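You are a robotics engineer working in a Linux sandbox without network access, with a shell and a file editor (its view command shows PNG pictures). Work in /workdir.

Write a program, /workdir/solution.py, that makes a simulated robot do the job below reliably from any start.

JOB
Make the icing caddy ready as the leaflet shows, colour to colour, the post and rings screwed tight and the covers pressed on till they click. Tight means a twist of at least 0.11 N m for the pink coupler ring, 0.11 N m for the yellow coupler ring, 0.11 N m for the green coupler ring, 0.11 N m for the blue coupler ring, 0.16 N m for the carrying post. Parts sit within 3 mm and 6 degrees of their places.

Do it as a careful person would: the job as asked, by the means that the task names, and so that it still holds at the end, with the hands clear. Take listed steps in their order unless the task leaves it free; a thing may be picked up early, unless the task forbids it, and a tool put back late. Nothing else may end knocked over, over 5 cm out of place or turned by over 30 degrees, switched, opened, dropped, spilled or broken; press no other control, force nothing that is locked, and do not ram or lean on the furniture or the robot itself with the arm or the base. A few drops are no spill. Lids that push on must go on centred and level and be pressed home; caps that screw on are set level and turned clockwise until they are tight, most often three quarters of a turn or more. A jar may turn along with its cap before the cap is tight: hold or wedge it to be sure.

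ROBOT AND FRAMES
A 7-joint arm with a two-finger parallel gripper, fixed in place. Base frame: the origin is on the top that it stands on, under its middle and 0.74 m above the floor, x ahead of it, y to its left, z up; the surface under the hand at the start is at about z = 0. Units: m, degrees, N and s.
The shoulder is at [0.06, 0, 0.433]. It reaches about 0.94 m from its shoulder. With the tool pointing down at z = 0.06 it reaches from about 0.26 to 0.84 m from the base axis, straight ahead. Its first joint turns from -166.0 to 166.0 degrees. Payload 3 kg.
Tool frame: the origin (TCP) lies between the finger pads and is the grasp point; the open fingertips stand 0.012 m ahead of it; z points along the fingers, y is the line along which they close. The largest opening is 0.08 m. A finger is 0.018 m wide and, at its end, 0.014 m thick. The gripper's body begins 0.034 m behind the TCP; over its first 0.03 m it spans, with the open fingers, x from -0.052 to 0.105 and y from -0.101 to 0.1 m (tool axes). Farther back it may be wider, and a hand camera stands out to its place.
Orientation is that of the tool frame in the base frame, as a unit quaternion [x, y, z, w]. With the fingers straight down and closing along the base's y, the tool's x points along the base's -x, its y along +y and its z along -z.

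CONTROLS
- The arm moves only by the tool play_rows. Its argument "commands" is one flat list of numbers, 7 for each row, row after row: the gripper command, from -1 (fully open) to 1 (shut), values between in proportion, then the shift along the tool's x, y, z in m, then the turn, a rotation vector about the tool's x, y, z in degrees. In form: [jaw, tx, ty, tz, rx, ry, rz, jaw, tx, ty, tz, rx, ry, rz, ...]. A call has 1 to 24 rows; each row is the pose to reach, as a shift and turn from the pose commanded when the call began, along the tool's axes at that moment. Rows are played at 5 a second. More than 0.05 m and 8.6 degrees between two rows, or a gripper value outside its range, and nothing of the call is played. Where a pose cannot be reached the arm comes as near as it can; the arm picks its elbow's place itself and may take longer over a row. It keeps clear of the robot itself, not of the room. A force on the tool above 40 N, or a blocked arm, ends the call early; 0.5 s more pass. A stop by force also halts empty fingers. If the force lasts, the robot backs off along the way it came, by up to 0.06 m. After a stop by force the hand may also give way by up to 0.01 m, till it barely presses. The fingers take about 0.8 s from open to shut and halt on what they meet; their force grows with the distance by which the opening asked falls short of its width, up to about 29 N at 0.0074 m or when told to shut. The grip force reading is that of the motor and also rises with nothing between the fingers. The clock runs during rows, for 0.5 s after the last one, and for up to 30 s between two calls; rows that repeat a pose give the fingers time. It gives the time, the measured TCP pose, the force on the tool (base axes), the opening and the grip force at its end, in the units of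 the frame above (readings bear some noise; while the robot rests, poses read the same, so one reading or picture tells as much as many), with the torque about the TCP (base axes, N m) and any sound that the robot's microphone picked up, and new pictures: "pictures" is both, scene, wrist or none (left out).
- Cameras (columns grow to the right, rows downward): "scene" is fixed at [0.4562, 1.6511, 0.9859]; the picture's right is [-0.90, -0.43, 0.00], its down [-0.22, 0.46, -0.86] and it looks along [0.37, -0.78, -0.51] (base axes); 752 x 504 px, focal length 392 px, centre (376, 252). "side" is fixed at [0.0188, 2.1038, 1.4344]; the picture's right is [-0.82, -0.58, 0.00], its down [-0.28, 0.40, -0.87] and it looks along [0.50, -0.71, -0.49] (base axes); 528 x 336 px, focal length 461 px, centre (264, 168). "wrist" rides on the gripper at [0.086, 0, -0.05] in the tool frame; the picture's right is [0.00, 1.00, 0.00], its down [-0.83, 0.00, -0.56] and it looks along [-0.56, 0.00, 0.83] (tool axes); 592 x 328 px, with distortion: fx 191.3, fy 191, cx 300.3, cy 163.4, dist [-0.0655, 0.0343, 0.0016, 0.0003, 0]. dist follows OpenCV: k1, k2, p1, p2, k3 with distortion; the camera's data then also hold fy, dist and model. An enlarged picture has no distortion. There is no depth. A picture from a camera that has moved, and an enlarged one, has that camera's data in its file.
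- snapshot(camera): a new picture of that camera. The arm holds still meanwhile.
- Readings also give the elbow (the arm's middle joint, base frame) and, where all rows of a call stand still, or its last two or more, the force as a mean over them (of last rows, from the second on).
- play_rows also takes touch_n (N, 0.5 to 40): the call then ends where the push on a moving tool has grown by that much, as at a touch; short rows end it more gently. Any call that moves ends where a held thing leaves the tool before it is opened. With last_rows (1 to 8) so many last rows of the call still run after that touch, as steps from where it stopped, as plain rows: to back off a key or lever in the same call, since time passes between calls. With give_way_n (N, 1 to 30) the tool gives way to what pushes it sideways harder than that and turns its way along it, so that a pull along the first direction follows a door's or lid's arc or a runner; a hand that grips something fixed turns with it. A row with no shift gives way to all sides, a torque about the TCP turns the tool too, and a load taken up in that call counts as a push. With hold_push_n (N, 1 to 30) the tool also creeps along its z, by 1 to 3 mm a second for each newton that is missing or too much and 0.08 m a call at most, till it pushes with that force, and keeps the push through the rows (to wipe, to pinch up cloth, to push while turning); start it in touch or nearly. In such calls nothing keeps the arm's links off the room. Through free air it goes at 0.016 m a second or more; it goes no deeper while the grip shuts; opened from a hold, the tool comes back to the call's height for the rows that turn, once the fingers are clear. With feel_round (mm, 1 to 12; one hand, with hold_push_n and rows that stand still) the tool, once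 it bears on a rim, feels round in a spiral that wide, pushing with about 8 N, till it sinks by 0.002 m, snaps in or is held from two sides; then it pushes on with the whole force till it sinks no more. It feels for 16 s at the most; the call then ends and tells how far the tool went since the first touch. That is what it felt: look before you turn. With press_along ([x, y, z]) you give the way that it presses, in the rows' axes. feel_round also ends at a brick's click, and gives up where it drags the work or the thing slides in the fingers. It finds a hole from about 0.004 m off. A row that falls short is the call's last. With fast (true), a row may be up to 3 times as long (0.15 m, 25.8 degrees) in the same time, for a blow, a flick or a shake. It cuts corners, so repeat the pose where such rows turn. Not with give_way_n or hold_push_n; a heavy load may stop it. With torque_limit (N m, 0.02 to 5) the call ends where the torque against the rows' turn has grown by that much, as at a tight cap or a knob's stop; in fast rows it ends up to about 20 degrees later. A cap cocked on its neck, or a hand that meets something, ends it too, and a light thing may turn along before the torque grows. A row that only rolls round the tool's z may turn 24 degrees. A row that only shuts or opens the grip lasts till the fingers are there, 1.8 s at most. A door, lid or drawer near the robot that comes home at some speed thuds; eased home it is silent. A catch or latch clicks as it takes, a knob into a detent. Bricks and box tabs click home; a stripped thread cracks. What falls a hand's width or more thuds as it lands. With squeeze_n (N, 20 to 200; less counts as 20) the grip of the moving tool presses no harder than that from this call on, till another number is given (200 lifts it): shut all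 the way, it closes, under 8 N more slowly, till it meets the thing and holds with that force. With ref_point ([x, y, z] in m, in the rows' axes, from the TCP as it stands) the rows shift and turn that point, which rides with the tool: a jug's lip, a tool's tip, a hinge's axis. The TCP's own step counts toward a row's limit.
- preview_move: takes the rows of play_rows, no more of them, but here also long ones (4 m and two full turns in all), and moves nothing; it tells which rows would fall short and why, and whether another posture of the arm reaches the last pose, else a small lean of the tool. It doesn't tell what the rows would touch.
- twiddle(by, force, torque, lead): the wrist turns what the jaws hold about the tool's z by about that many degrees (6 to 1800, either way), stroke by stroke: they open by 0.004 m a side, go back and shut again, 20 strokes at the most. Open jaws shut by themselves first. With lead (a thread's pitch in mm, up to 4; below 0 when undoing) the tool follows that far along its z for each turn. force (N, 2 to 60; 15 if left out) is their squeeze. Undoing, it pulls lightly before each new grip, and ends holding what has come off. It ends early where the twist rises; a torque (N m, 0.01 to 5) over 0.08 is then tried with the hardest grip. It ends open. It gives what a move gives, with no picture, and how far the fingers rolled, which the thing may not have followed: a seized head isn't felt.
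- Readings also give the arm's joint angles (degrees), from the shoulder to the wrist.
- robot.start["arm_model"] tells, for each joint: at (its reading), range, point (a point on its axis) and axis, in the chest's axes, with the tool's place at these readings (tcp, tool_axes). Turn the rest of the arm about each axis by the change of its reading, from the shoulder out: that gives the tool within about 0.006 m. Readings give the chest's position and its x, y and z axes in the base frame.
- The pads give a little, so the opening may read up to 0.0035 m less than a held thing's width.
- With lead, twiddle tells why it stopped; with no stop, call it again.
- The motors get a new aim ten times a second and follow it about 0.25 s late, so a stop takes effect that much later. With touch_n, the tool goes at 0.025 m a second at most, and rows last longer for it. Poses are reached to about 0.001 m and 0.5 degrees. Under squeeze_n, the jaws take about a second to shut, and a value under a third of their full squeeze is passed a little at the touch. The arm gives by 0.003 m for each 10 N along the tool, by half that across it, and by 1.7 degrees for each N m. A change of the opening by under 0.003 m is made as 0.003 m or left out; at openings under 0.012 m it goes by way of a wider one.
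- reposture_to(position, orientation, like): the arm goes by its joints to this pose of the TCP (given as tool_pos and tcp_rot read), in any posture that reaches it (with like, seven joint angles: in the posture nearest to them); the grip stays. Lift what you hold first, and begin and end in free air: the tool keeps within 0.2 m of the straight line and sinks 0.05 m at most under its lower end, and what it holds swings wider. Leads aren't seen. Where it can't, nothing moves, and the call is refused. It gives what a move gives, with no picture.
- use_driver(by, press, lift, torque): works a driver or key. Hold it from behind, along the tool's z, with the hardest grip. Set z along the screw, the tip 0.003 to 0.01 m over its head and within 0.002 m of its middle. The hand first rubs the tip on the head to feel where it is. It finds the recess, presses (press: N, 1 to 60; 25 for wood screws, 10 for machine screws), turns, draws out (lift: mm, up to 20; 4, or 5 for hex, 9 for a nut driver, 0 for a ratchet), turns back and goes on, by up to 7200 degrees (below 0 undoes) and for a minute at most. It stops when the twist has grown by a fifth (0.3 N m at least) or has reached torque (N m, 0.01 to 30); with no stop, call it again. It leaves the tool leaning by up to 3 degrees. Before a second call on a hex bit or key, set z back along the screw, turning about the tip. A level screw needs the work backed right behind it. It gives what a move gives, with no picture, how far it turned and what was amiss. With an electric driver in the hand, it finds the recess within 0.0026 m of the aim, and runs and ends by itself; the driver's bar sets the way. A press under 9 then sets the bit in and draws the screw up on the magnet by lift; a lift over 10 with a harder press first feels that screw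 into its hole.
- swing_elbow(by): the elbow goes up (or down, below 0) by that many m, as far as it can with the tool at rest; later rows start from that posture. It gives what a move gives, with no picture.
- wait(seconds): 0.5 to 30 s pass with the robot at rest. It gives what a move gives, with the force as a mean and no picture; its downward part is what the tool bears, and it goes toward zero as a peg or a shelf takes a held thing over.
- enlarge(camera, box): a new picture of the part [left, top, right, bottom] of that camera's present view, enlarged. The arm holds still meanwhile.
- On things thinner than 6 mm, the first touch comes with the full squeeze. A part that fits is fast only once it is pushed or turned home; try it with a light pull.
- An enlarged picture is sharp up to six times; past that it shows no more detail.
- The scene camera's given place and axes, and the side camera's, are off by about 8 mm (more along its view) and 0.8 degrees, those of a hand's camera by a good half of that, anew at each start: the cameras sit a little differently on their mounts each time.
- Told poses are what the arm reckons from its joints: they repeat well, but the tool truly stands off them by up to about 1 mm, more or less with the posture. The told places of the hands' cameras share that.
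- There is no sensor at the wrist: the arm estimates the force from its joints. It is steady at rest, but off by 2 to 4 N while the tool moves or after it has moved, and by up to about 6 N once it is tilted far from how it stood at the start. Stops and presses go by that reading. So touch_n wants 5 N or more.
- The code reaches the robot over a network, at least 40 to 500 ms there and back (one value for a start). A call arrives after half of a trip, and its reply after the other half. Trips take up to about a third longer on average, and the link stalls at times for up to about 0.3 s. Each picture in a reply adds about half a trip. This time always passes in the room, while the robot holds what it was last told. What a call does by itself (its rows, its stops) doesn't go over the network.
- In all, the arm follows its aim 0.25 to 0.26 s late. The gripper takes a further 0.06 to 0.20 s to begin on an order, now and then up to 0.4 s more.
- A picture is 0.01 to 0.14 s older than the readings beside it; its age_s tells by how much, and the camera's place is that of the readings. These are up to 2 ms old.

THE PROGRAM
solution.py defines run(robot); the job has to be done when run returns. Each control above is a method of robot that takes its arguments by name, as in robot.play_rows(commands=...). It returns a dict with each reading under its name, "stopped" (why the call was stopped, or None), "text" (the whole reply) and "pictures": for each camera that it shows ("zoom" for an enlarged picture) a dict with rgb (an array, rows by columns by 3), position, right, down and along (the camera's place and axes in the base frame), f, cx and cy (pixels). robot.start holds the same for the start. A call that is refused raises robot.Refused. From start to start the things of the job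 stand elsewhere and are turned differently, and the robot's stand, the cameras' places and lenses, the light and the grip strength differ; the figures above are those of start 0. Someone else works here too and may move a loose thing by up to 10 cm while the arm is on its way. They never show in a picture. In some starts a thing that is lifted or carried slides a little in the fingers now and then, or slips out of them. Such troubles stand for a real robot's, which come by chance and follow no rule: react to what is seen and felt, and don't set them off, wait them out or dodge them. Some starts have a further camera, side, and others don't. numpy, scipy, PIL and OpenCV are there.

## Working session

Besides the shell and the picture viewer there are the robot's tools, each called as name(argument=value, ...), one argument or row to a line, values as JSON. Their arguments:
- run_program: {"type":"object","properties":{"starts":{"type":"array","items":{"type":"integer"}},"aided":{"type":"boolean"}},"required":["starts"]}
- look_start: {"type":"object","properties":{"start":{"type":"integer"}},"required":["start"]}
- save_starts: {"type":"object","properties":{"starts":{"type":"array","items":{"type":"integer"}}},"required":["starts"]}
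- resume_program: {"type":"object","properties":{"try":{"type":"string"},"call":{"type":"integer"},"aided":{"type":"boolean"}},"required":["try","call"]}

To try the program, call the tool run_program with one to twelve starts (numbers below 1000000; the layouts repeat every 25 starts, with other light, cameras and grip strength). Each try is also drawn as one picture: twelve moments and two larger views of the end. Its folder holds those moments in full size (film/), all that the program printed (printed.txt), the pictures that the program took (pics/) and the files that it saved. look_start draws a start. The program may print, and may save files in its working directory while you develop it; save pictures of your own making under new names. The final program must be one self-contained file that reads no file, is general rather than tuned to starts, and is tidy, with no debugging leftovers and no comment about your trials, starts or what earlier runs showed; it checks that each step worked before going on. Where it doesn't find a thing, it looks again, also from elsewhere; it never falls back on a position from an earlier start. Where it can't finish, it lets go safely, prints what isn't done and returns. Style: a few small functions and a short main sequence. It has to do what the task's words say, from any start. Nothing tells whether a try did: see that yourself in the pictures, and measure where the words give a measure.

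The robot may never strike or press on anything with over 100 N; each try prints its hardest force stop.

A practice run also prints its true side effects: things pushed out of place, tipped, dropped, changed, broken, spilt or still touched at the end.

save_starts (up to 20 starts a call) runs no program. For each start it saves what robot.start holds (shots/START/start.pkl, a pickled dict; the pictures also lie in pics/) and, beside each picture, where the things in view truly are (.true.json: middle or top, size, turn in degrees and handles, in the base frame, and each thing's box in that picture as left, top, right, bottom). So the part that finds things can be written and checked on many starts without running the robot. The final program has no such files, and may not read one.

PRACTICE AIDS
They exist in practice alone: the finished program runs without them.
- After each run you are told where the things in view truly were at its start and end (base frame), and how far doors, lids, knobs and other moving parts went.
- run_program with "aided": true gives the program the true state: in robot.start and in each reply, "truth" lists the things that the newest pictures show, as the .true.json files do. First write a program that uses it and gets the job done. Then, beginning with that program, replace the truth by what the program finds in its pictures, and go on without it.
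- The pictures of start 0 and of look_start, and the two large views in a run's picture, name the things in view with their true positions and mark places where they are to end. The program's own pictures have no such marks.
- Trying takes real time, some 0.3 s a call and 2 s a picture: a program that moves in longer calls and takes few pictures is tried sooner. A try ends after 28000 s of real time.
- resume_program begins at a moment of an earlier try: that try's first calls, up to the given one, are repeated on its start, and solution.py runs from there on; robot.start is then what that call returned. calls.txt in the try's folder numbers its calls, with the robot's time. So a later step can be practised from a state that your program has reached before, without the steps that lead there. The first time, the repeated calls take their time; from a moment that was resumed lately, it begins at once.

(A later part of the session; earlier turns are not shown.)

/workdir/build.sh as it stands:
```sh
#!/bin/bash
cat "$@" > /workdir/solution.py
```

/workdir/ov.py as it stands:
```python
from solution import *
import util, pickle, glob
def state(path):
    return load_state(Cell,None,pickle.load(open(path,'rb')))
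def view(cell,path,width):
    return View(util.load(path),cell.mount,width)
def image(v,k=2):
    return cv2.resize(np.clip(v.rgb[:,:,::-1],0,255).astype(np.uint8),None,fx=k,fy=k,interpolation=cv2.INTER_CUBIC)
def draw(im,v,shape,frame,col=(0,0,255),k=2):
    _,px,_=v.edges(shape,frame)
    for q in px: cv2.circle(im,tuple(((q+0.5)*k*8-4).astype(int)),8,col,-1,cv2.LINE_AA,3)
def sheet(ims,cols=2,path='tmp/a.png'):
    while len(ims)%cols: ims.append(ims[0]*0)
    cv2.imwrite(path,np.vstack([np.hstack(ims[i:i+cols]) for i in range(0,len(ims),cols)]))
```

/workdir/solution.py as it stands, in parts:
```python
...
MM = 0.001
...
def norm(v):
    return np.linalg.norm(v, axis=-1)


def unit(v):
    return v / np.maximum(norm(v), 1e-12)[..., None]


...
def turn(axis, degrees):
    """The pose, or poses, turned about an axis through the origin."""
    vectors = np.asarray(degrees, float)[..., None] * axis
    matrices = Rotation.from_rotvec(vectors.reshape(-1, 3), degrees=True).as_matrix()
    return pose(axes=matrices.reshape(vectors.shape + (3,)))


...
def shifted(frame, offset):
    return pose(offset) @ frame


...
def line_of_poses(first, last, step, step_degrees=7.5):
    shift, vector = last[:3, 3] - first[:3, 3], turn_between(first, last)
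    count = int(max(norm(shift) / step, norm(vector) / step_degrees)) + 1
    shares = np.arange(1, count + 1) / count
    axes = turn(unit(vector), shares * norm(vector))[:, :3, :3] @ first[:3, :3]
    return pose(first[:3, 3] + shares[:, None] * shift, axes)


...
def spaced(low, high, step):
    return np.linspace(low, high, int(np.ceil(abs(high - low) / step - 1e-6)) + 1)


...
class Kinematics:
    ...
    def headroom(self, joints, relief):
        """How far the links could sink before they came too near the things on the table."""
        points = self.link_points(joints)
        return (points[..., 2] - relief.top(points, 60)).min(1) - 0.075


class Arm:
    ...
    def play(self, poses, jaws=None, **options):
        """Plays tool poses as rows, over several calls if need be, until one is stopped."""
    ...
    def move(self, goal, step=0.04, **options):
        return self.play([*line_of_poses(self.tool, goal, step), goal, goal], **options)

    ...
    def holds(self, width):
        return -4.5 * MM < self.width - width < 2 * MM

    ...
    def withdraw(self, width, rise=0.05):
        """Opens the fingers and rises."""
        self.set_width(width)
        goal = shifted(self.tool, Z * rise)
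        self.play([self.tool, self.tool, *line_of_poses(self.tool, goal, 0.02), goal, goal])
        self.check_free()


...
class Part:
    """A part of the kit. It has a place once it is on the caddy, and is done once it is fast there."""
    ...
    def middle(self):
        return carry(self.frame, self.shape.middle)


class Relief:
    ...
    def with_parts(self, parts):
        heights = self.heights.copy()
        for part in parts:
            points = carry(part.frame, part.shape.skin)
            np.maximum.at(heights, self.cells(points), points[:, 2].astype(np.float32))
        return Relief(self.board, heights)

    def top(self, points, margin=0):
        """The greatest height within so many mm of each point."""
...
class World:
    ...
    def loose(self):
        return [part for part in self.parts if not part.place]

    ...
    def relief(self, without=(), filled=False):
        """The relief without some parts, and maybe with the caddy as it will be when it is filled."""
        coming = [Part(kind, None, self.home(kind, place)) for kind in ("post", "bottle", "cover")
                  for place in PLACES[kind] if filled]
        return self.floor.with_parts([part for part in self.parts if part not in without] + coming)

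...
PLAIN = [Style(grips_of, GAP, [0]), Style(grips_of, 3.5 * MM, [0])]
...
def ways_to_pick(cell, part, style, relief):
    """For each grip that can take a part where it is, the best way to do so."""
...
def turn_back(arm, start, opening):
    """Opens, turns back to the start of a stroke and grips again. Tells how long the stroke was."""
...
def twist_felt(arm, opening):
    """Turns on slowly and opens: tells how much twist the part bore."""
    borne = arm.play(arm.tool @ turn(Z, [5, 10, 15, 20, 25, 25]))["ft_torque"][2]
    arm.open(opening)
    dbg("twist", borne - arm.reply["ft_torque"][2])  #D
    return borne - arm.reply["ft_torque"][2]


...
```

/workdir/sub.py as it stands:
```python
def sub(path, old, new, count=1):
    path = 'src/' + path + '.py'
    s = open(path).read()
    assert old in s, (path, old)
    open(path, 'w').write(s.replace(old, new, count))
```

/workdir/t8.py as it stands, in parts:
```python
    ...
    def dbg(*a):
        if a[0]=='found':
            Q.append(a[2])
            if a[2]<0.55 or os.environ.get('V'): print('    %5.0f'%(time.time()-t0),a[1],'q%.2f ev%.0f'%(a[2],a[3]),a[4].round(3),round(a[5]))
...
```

```bash
cd /workdir && python3 - <<'EOF'
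from sub import sub
sub('b_arm','''        bow = ((0, 0), (0, 0.045), (0, 0.09), (0.2, 0.08), (0.4, 0.05), (0.55, 0), (0.75, 0))''',
'''        bow = ((0, 0), (0, 0.045), (0, 0.09), (0.1, 0.085), (0.2, 0.08), (0.3, 0.065), (0.4, 0.05), (0.55, 0),
               (0.65, 0), (0.75, 0), (0.87, 0))''')
sub('b_arm','''for aside in (-0.06, 0.06)]''','''for aside in (-0.06, 0, 0.06)]''')
sub('b_arm','''        return (points[..., 2] - relief.top(points, 60)).min(1) - 0.075
''','''        return np.min([points[..., 2] - relief.top(points, margin) - np.sqrt(70 ** 2 - (margin - 10) ** 2) * MM
                       for margin in (20, 40, 50, 60, 70)], (0, 2))
''')
sub('f_plan','''    "tip": [(1.2, 14, 20.2, 0), (18, 30, 16, 4)],''','''    "tip": [(1.2, 14, 20.2, 0)],''')
sub('k_seat','''    arm.move(shifted(hand, -Z * 5 * MM), 3 * MM, touch_n=7)
''','''    arm.lower(hand, 5 * MM)
''')
sub('j_hand','''    arm.move(shifted(hand, -Z * MM), 2 * MM, touch_n=7)
''','''    arm.lower(hand, MM)
''')
sub('j_hand','''        arm.move(hand, 3 * MM, touch_n=7)
''','''        arm.lower(hand, 0)
''')
sub('b_arm','''    def reach(self''','''    def lower(self, goal, beyond):
        """Comes down to a pose and a little beyond it, slowly at the end, till the hand feels a touch."""
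        near, last = shifted(goal, Z * 4 * MM), shifted(goal, -Z * beyond)
        self.play([*line_of_poses(self.tool, near, 3 * MM), *line_of_poses(near, last, 1.2 * MM), last], touch_n=7)

    def reach(self''')
sub('k_seat','''    while to_go > -720 and arm.holds(thread.width):
        stopped = arm.play(arm.tool @ turn(Z, spaced(0, stroke, 15)[1:]), hold_push_n=4, torque_limit=0.25)["stopped"]
        to_go -= max(turn_back(arm, start, opening), 30)
        dbg("screw", part, stroke, to_go)  #D
        if stopped or to_go < -45:
            if twist_felt(arm, opening) > thread.twist + 0.04:
                return arm.withdraw(opening)
            turn_back(arm, start, opening)
    raise''','''    while to_go > -720 and arm.holds(thread.width):
        stopped = arm.play(arm.tool @ turn(Z, spaced(0, stroke, 15)[1:]), hold_push_n=4, torque_limit=0.25)["stopped"]
        to_go -= max(turn_back(arm, start, opening), 10)
        dbg("screw", part, stroke, to_go)  #D
        for proofs in range(1, 5 * bool(stopped or to_go < -45)):
            tight = twist_felt(arm, opening) > thread.twist + 0.04
            if tight and proofs >= (2 if to_go < 20 else 4):
                return arm.withdraw(opening)
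            to_go -= turn_back(arm, start, opening)
            if not tight:
                break
    raise''')
EOF
./build.sh src/[a-z]_*.py dev.py; cat > tmp/x.py <<'EOF'
import sys; sys.path.insert(0,'.')
from t8 import *
import solution
solution.dbg=lambda *a:None
for s in (6,7):
  cell=state(f'tmp/st{s}.pkl'); W=cell.world; K=cell.arm.kinematics
  p=max((p for p in W.parts if p.kind=='tip'),key=lambda p:norm(p.middle)); print(s,p.middle,norm(p.middle[:2]-[0.06,0]))
  out=unit((p.middle-[0.06,0,0])*[1,1,0])
  for d in (0,0.01,0.02,0.03):
    q=Part('tip',None,shifted(p.frame,out*d)); rel=W.floor.with_parts([q]); rel=W.relief(W.loose(),filled=True).with_parts([q])
    w=ways_to_pick(cell,q,PLAIN[0],rel); print('  ',d,len(w),[(round(float(h.cost),1),float(g.tilt),(g.frame[[0,2],3]*1e3).round(0).tolist(),int(h.joints[3]),round(float(K.headroom(h.joints[None],rel)[0]),3)) for g,h in sorted(w.items(),key=lambda x:x[1].cost)[:3]])
EOF
python3 tmp/x.py
```

```text
6 [0.75 0.49 0.03] 0.8486737123731027
   0 1 [(13.6, -45.0, [6.0, 18.0], 38, -0.016)]
   0.01 0 []
   0.02 0 []
   0.03 0 []
7 [0.91 0.05 0.03] 0.8560849778374512
   0 0 []
   0.01 0 []
   0.02 0 []
   0.03 0 []
```

```bash
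cd /workdir && (python3 t4.py tmp/st6.pkl > tmp/o1 & python3 t4.py tmp/st7.pkl; wait; cat tmp/o1) | cut -c1-150; sed -i 's/rel=W.relief(W.loose(),filled=True).with_parts(\[q\])//' tmp/x.py; python3 tmp/x.py
```

```text
< truncated: earlier output is in /tmp/bash_jobs.1000/656918bc3cb6/stdout >
 put lean  0/  0 14.3s
  yellow bottle r0.83 lean   0 -> None   cost  1.2 tilt    0 w 25/37 pick lean  0 put lean  0/  0 11.4s
  yellow bottle r0.81 lean   0 -> None   cost  1.2 tilt    0 w 25/37 pick lean  0 put lean  0/  0 10.8s
  yellow bottle r0.81 lean   0 -> None   cost  1.2 tilt    0 w 25/37 pick lean  0 put lean  0/  0 10.8s
  yellow bottle r0.81 lean   0 -> None   cost  1.2 tilt    0 w 25/37 pick lean  0 put lean  0/  0 10.9s
  yellow bottle r0.81 lean   0 -> None   cost  1.2 tilt    0 w 25/37 pick lean  0 put lean  0/  0 11.0s
  yellow bottle r0.81 lean   0 -> None   cost  1.2 tilt    0 w 25/37 pick lean  0 put lean  0/  0 11.2s
  yellow bottle r0.81 lean   0 -> None   cost  1.2 tilt    0 w 25/37 pick lean  0 put lean  0/  0 10.7s
  yellow bottle r0.81 lean   0 -> None   cost  1.2 tilt    0 w 25/37 pick lean  0 put lean  0/  0 10.7s
  yellow bottle r0.81 lean   0 -> None   cost  1.2 tilt    0 w 25/37 pick lean  0 put lean  0/  0 10.6s
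  yellow bottle r0.81 lean   0 -> None   cost  1.2 tilt    0 w 25/37 pick lean  0 put lean  0/  0 10.8s
  yellow bottle r0.81 lean   0 -> None   cost  1.2 tilt    0 w 25/37 pick lean  0 put lean  0/  0 10.5s
  yellow bottle r0.81 lean   0 -> None   cost  1.2 tilt    0 w 25/37 pick lean  0 put lean  0/  0 11.3s
  yellow bottle r0.81 lean   0 -> None   cost  1.2 tilt    0 w 25/37 pick lean  0 put lean  0/  0 10.8s
  yellow bottle r0.81 lean   0 -> None   cost  1.2 tilt    0 w 25/37 pick lean  0 put lean  0/  0 10.8s
  yellow bottle r0.81 lean   0 -> None   cost  1.2 tilt    0 w 25/37 pick lean  0 put lean  0/  0 10.8s
  yellow bottle r0.81 lean   0 -> None   cost  1.2 tilt    0 w 25/37 pick lean  0 put lean  0/  0 11.0s
  yellow bottle r0.81 lean   0 -> None   cost  1.2 tilt    0 w 25/37 pick lean  0 put lean  0/  0 11.2s
  yellow bottle r0.81 lean   0 -> None   cost  1.2 tilt    0 w 25/37 pick lean  0 put lean  0/  0 10.8s
  yellow bottle r0.81 lean   0 -> None   cost  1.2 tilt    0 w 25/37 pick lean  0 put lean  0/  0 10.5s
  yellow bottle r0.81 lean   0 -> None   cost  1.2 tilt    0 w 25/37 pick lean  0 put lean  0/  0 10.4s
  yellow bottle r0.81 lean   0 -> None   cost  1.2 tilt    0 w 25/37 pick lean  0 put lean  0/  0 10.4s
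  yellow bottle r0.81 lean   0 -> None   cost  1.2 tilt    0 w 25/37 pick lean  0 put lean  0/  0 11.1s
  yellow bottle r0.81 lean   0 -> None   cost  1.2 tilt    0 w 25/37 pick lean  0 put lean  0/  0 10.4s
  yellow bottle r0.81 lean   0 -> None   cost  1.2 tilt    0 w 25/37 pick lean  0 put lean  0/  0 10.4s
  yellow bottle r0.81 lean   0 -> None   cost  1.2 tilt    0 w 25/37 pick lean  0 put lean  0/  0 10.1s
  yellow bottle r0.81 lean   0 -> None   cost  1.2 tilt    0 w 25/37 pick lean  0 put lean  0/  0 10.6s
  yellow bottle r0.81 lean   0 -> None   cost  1.2 tilt    0 w 25/37 pick lean  0 put lean  0/  0 10.3s
  yellow bottle r0.81 lean   0 -> None   cost  1.2 tilt    0 w 25/37 pick lean  0 put lean  0/  0 10.4s
  yellow bottle r0.81 lean   0 -> None   cost  1.2 tilt    0 w 25/37 pick lean  0 put lean  0/  0 10.2s
  yellow bottle r0.81 lean   0 -> None   cost  1.2 tilt    0 w 25/37 pick lean  0 put lean  0/  0 9.9s
  yellow bottle r0.81 lean   0 -> None   cost  1.2 tilt    0 w 25/37 pick lean  0 put lean  0/  0 9.6s
  yellow bottle r0.81 lean   0 -> None   cost  1.2 tilt    0 w 25/37 pick lean  0 put lean  0/  0 10.5s
  yellow bottle r0.81 lean   0 -> None   cost  1.2 tilt    0 w 25/37 pick lean  0 put lean  0/  0 10.9s
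  yellow bottle r0.81 lean   0 -> None   cost  1.2 tilt    0 w 25/37 pick lean  0 put lean  0/  0 10.9s
  yellow bottle r0.81 lean   0 -> None   cost  1.2 tilt    0 w 25/37 pick lean  0 put lean  0/  0 11.1s
  yellow bottle r0.81 lean   0 -> None   cost  1.2 tilt    0 w 25/37 pick lean  0 put lean  0/  0 11.1s
  yellow bottle r0.81 lean   0 -> None   cost  1.2 tilt    0 w 25/37 pick lean  0 put lean  0/  0 11.3s
  yellow bottle r0.81 lean   0 -> None   cost  1.2 tilt    0 w 25/37 pick lean  0 put lean  0/  0 11.0s
  yellow bottle r0.81 lean 
Still running in the background as job /tmp/bash_jobs.1000/656918bc3cb6 (pid 5930).
```

```bash
cd /workdir; kill -- -$(cat /tmp/bash_jobs.1000/656918bc3cb6/pid) 2>/dev/null; wc -l src/*.py
```

```text
  116 src/a_geom.py
  152 src/b_arm.py
  175 src/c_shapes.py
  263 src/d_view.py
  144 src/e_world.py
  102 src/f_plan.py
  170 src/g_find.py
  149 src/h_cell.py
  133 src/i_move.py
  117 src/j_hand.py
  179 src/k_seat.py
  104 src/l_main.py
 1804 total
```

```bash
cd /workdir; cat src/h_cell.py; cat t4.py
```

```text
# ---------------------------------------------------------------- going about and looking

WANTED = ([("bottle", colour) for colour in COLOURS] + [("post", None)]
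          + [(kind, colour) for kind in ("ring", "cover") for colour in COLOURS] + [("tip", None)] * 4)
TOOL_CLOUD = np.vstack(box_points(HAND, 20 * MM) + finger_clouds(0.08, 0.02) + finger_clouds(0, 0.02))
ALL_ROUND = np.arange(0, 360, 15)


def even_rows(poses):
    """Poses along a dense way, about as far apart as rows may be."""
    steps = np.maximum(norm(np.diff(poses[:, :3, 3], axis=0)) / 0.03, norm(turn_between(poses[:-1], poses[1:])) / 5.5)
    kept = np.flatnonzero(np.diff(np.floor(np.append(0, np.cumsum(steps)))))
    stops = poses[np.unique([0, *kept + 1, len(poses) - 1])]
    return [row for first, last in zip(stops, stops[1:]) for row in line_of_poses(first, last, 0.043)]


class Cell:
    """The robot at its table: it finds its bearings, travels without touching and looks at things."""

    def __init__(self, robot):
        self.robot, self.arm = robot, Arm(robot)
        self.mount = Mount(robot.start["pictures"]["wrist"], self.arm.tool)
        self.world = self.held = self.grip = self.plan = None

    def heights_needed(self, way, poses):
        """How high the tool has to be at each pose of a way to pass over everything."""
        if self.world is None:
            return np.full(len(poses), 0.4)
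        relief, cloud = self.world.relief([self.held]), TOOL_CLOUD
        if self.held:
            cloud = np.vstack([cloud, carry(self.grip, self.held.shape.skin[::20])])
        points = carry(poses, cloud)
        lacks = np.maximum(relief.top(points, 15) + 0.025, 0 if self.held else 0.13) - points[..., 2]
        return poses[:, 2, 3] + np.maximum(lacks.max(1), 0.04 - self.arm.kinematics.headroom(way, relief))

    def travel(self, goal, joints):
        """Rises, crosses over as the joints would take it, and comes straight down to a pose."""
        arm = self.arm
        way = np.linspace(arm.joints, joints, 3 + int(np.abs(joints - arm.joints).max()))
        poses, shares = arm.kinematics.chain(way)[0], np.linspace(0, 1, len(way))[:, None]
        poses[:, :3, 3] += (1 - shares) * (arm.tool - poses[0])[:3, 3] + shares * (goal - poses[-1])[:3, 3]
        heights = np.maximum(poses[:, 2, 3], ndimage.maximum_filter1d(self.heights_needed(way, poses), 15))
        poses[:, 2, 3] = np.minimum(np.maximum.accumulate(heights), np.maximum.accumulate(heights[::-1])[::-1])
        rise = [*line_of_poses(arm.tool, poses[0], 0.04), poses[0], poses[0]] * bool(arm.off(poses[0]) > 2 * MM)
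        arm.play([*rise, *even_rows(poses), poses[-1], poses[-1]])
        arm.check_free()
        if arm.off(poses[-1]) > 0.03:
            arm.swing(shifted(poses[-1], Z * max(0, 0.32 - poses[-1, 2, 3])), joints)
        elif abs(arm.joints - joints)[2] > 15 and self.world and arm.kinematics.headroom(joints[None], self.world.relief()) < 0.1:
            arm.raise_elbow()
        if arm.off(goal) > 3 * MM:
            arm.reach(goal)

    def picture(self, target, size):
        """An enlarged picture that takes in so large a thing at a point."""
        local = carry(inverse(self.arm.tool), target)
        zoom = np.clip(1.7 * norm(local - self.mount.told[:3, 3]) / size, 1, 5)
        reply = self.robot.enlarge(camera="wrist", box=self.mount.box(local, zoom))
        return View(reply["pictures"]["zoom"], self.mount, self.arm.width)

    def look(self, target, directions, distance, size, rolls=ALL_ROUND, across=X):
        """A picture of a point from the first of some directions that suits the arm, or None."""
        options = grid(range(len(directions)), rolls, (12, 22, 32))
        back = unit(np.array(directions, float))[options[:, 0].astype(int)]
        right = unit(np.cross(across, back))
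        eyes = pose(target + distance * back, np.stack([np.cross(right, -back), right, -back], -1))
        hands = eyes @ turn(Z, options[:, 1]) @ turn(Y, options[:, 2]) @ pose(-self.mount.told[:3, 3])
        relief = self.world.relief() if self.world else Relief(np.eye(4), np.zeros(MAP_SIZE[::-1], np.float32))
        costs, joints = hand_costs(self.arm.kinematics, relief, hands, 0.08)
        costs[relief.room(hands, TOOL_CLOUD, (15,), 0.02) == 0] = np.inf
        costs += options[:, 0] + np.abs(joints - self.arm.joints).sum(1) / 150 + np.abs(options[:, 2] - 22) / 30
        for _ in range(3):
            if np.isfinite(costs[best := costs.argmin()]):
                with contextlib.suppress(OutOfReach):
                    self.travel(hands[best], joints[best])
                    return self.picture(target, size)
                costs[apart(hands, hands[best]) < 0.15] = np.inf
        return None

    def look_down(self, target, distance=0.42, size=0.28, **how):
        """A picture from above, or from nearer the robot where the arm cannot get there."""
        inward = -unit(target * [1, 1, 0])
        return self.look(target, [Z + slant * inward for slant in (0, 0.15, 0.3, 0.5, 0.8)], distance, size, **how)

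    def find_bearings(self):
        """Finds the caddy and the leaflet, and corrects the camera's mount on the way."""
        ahead, views, self.mount.correction = heading(self.arm.tool[:3, 3]), [], np.eye(4)
        for bearing in ahead + np.array([0, -45, 45, -90, 90]):
            target = around(bearing, 0.55)
            wide = self.look_down(target, 0.6, 1.1, rolls=(-20, 0, 20), across=-unit(target))
            if wide and (found := spot_caddy(wide)).quality > 0.6:
                break
        else:
            raise Trouble("the caddy was not found")
        caddy = found.frame
        for roll, x, y in ((270, 0, 0), (270, 0, -0.5), (270, 0, 0.35), (180, -0.4, -0.1), (90, 0, -0.4), (0, 0.4, -0.1)):
            views.append(self.look(caddy[:3, 3], [caddy[:3, :3] @ (x, y, 1)], 0.4, 0.28,
                                   rolls=roll + np.arange(-30, 31, 15), across=caddy[:3, 0]))
        views = [view for view in views if view]
        caddy = calibrate(views, caddy)
        board = shifted(caddy, -Z * caddy[2, 3])
        wood = views[0].project(carry(board, grid(spaced(-0.2, 0.2, 0.01), (-0.1, -0.08, 0.07), [BOARD_TOP])))
        hue = np.median(views[0].sample(wood[None], views[0].hsv)[..., 0])
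        self.world = World(caddy, spot_leaflet([wide] + views, board).frame, hue, read_labels(views[0], caddy, hue))

    def missing(self):
        return list((collections.Counter(WANTED)
                     - collections.Counter((part.kind, part.colour) for part in self.world.parts)).elements())

    def take_stock(self, views, on_caddy):
        """Brings the list of loose parts up to date from pictures taken from above."""
        world = self.world
        finder = Finder(views, world, [view.cover(world.fixtures(not on_caddy), 2 * MM) for view in views])
        for part in sorted(world.parts, key=lambda part: not part.place):
            if not part.place and any(view.shows(view.project(part.middle), border=40) for view in views):
                found = finder.near(part, [part.frame])
                if found.quality > 0.45:
                    part.frame = found.frame
                elif found.evidence < -3:
                    world.parts.remove(part)
                    continue
            finder.leave_out(part)
        for (kind, colour), count in collections.Counter(self.missing()).items():
            for found in finder.search(kind, colour, world.tiles(), count + bool(world.blanks)):
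                part = Part(kind, colour, found.frame)
                doubts = sum(other.kind == kind and norm(other.middle - part.middle) < 0.01 for other in world.blanks)
                dbg("found", part, found.quality, found.evidence, part.middle, lean(part.frame), doubts)  #D
                if found.quality > 0.38 + 0.07 * doubts and (kind, colour) in self.missing():
                    world.parts.append(part)
                    finder.leave_out(part)

    def scan(self, middle, offsets):
        """Takes stock from above some points of the board; after a loss also of what lies on the caddy."""
        axes = self.world.board[:3, :3]
        targets = [[*middle[:2], BOARD_TOP] + axes[:, :2] @ offset for offset in offsets]
        views = [view for target in targets if (view := self.look_down(target, rolls=(0, 180), across=axes[:, 0]))]
        self.take_stock(views, on_caddy=False)
        if self.missing() and self.world.blanks:
            self.take_stock(views, on_caddy=True)

    def survey(self, side):
        """Looks over the whole table in a zigzag."""
        xs = np.arange(0.47, -0.55, -0.11)
        self.scan(self.world.board[:3, 3], [(x, 0.01 + side * 0.05 * (-1) ** index) for index, x in enumerate(xs)])

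    def look_round(self, point):
        self.scan(point, [(0, 0.06), (0.03, -0.07), (-0.05, 0)])
# offline walk-through of the planner: t4.py STATE...
import time,sys,pickle,solution
from solution import *
import os
solution.dbg=(lambda *a:print("       ",*a)) if os.environ.get("V") else (lambda *a:None)
for f in sys.argv[1:]:
  cell=load_state(Cell,None,pickle.load(open(f,'rb'))); W=cell.world; print(f,cell.missing())
  solution.find_missing=lambda c:None
  for step in range(60):
    todo=[(k,[p for p in ps if not W.placed(k,p)]) for k,ps in PLACES.items()]; todo=[t for t in todo if t[1]]
    if not todo: print('  all placed in',step,'moves'); break
    t=time.time(); pl=next_plan(cell,*todo[0]); t=time.time()-t
    if not pl: print('  STUCK',todo[0],[(str(p),p.middle,lean(p.frame)) for p in W.loose() if p.kind==todo[0][0]]); break
    p=pl.part; g=pl.put.hand@pl.grip.inverse
    if os.environ.get("V") or not pl.place or pl.cost>5 or t>8: print('  %-13s r%.2f lean%4.0f -> %-6s cost %4.1f tilt %4d w %d/%d pick lean %2.0f put lean %2.0f/%3.0f %.1fs'%(p,norm(p.middle),lean(p.frame),pl.place,pl.cost,pl.grip.tilt,pl.grip.width*1e3,pl.pick.opening*1e3,180-lean(pl.pick.hand),180-lean(pl.put.hand),lean(g),t),flush=True)
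    if pl.place: p.place=pl.place; p.frame=W.home(p.kind,p.place); continue
    tilt=LYING[p.kind] if lean(g)>60 else 0
    across, anchor = np.cross(Z, g[:3, 2]) if tilt else g[:3, 1], p.shape.middle * bool(tilt)
    p.frame=grounded(p.shape,pose(carry(g, anchor)) @ turn(Z, heading(across) - 90) @ turn(Y, tilt) @ pose(-anchor),W.floor.top(carry(g,anchor)))
```

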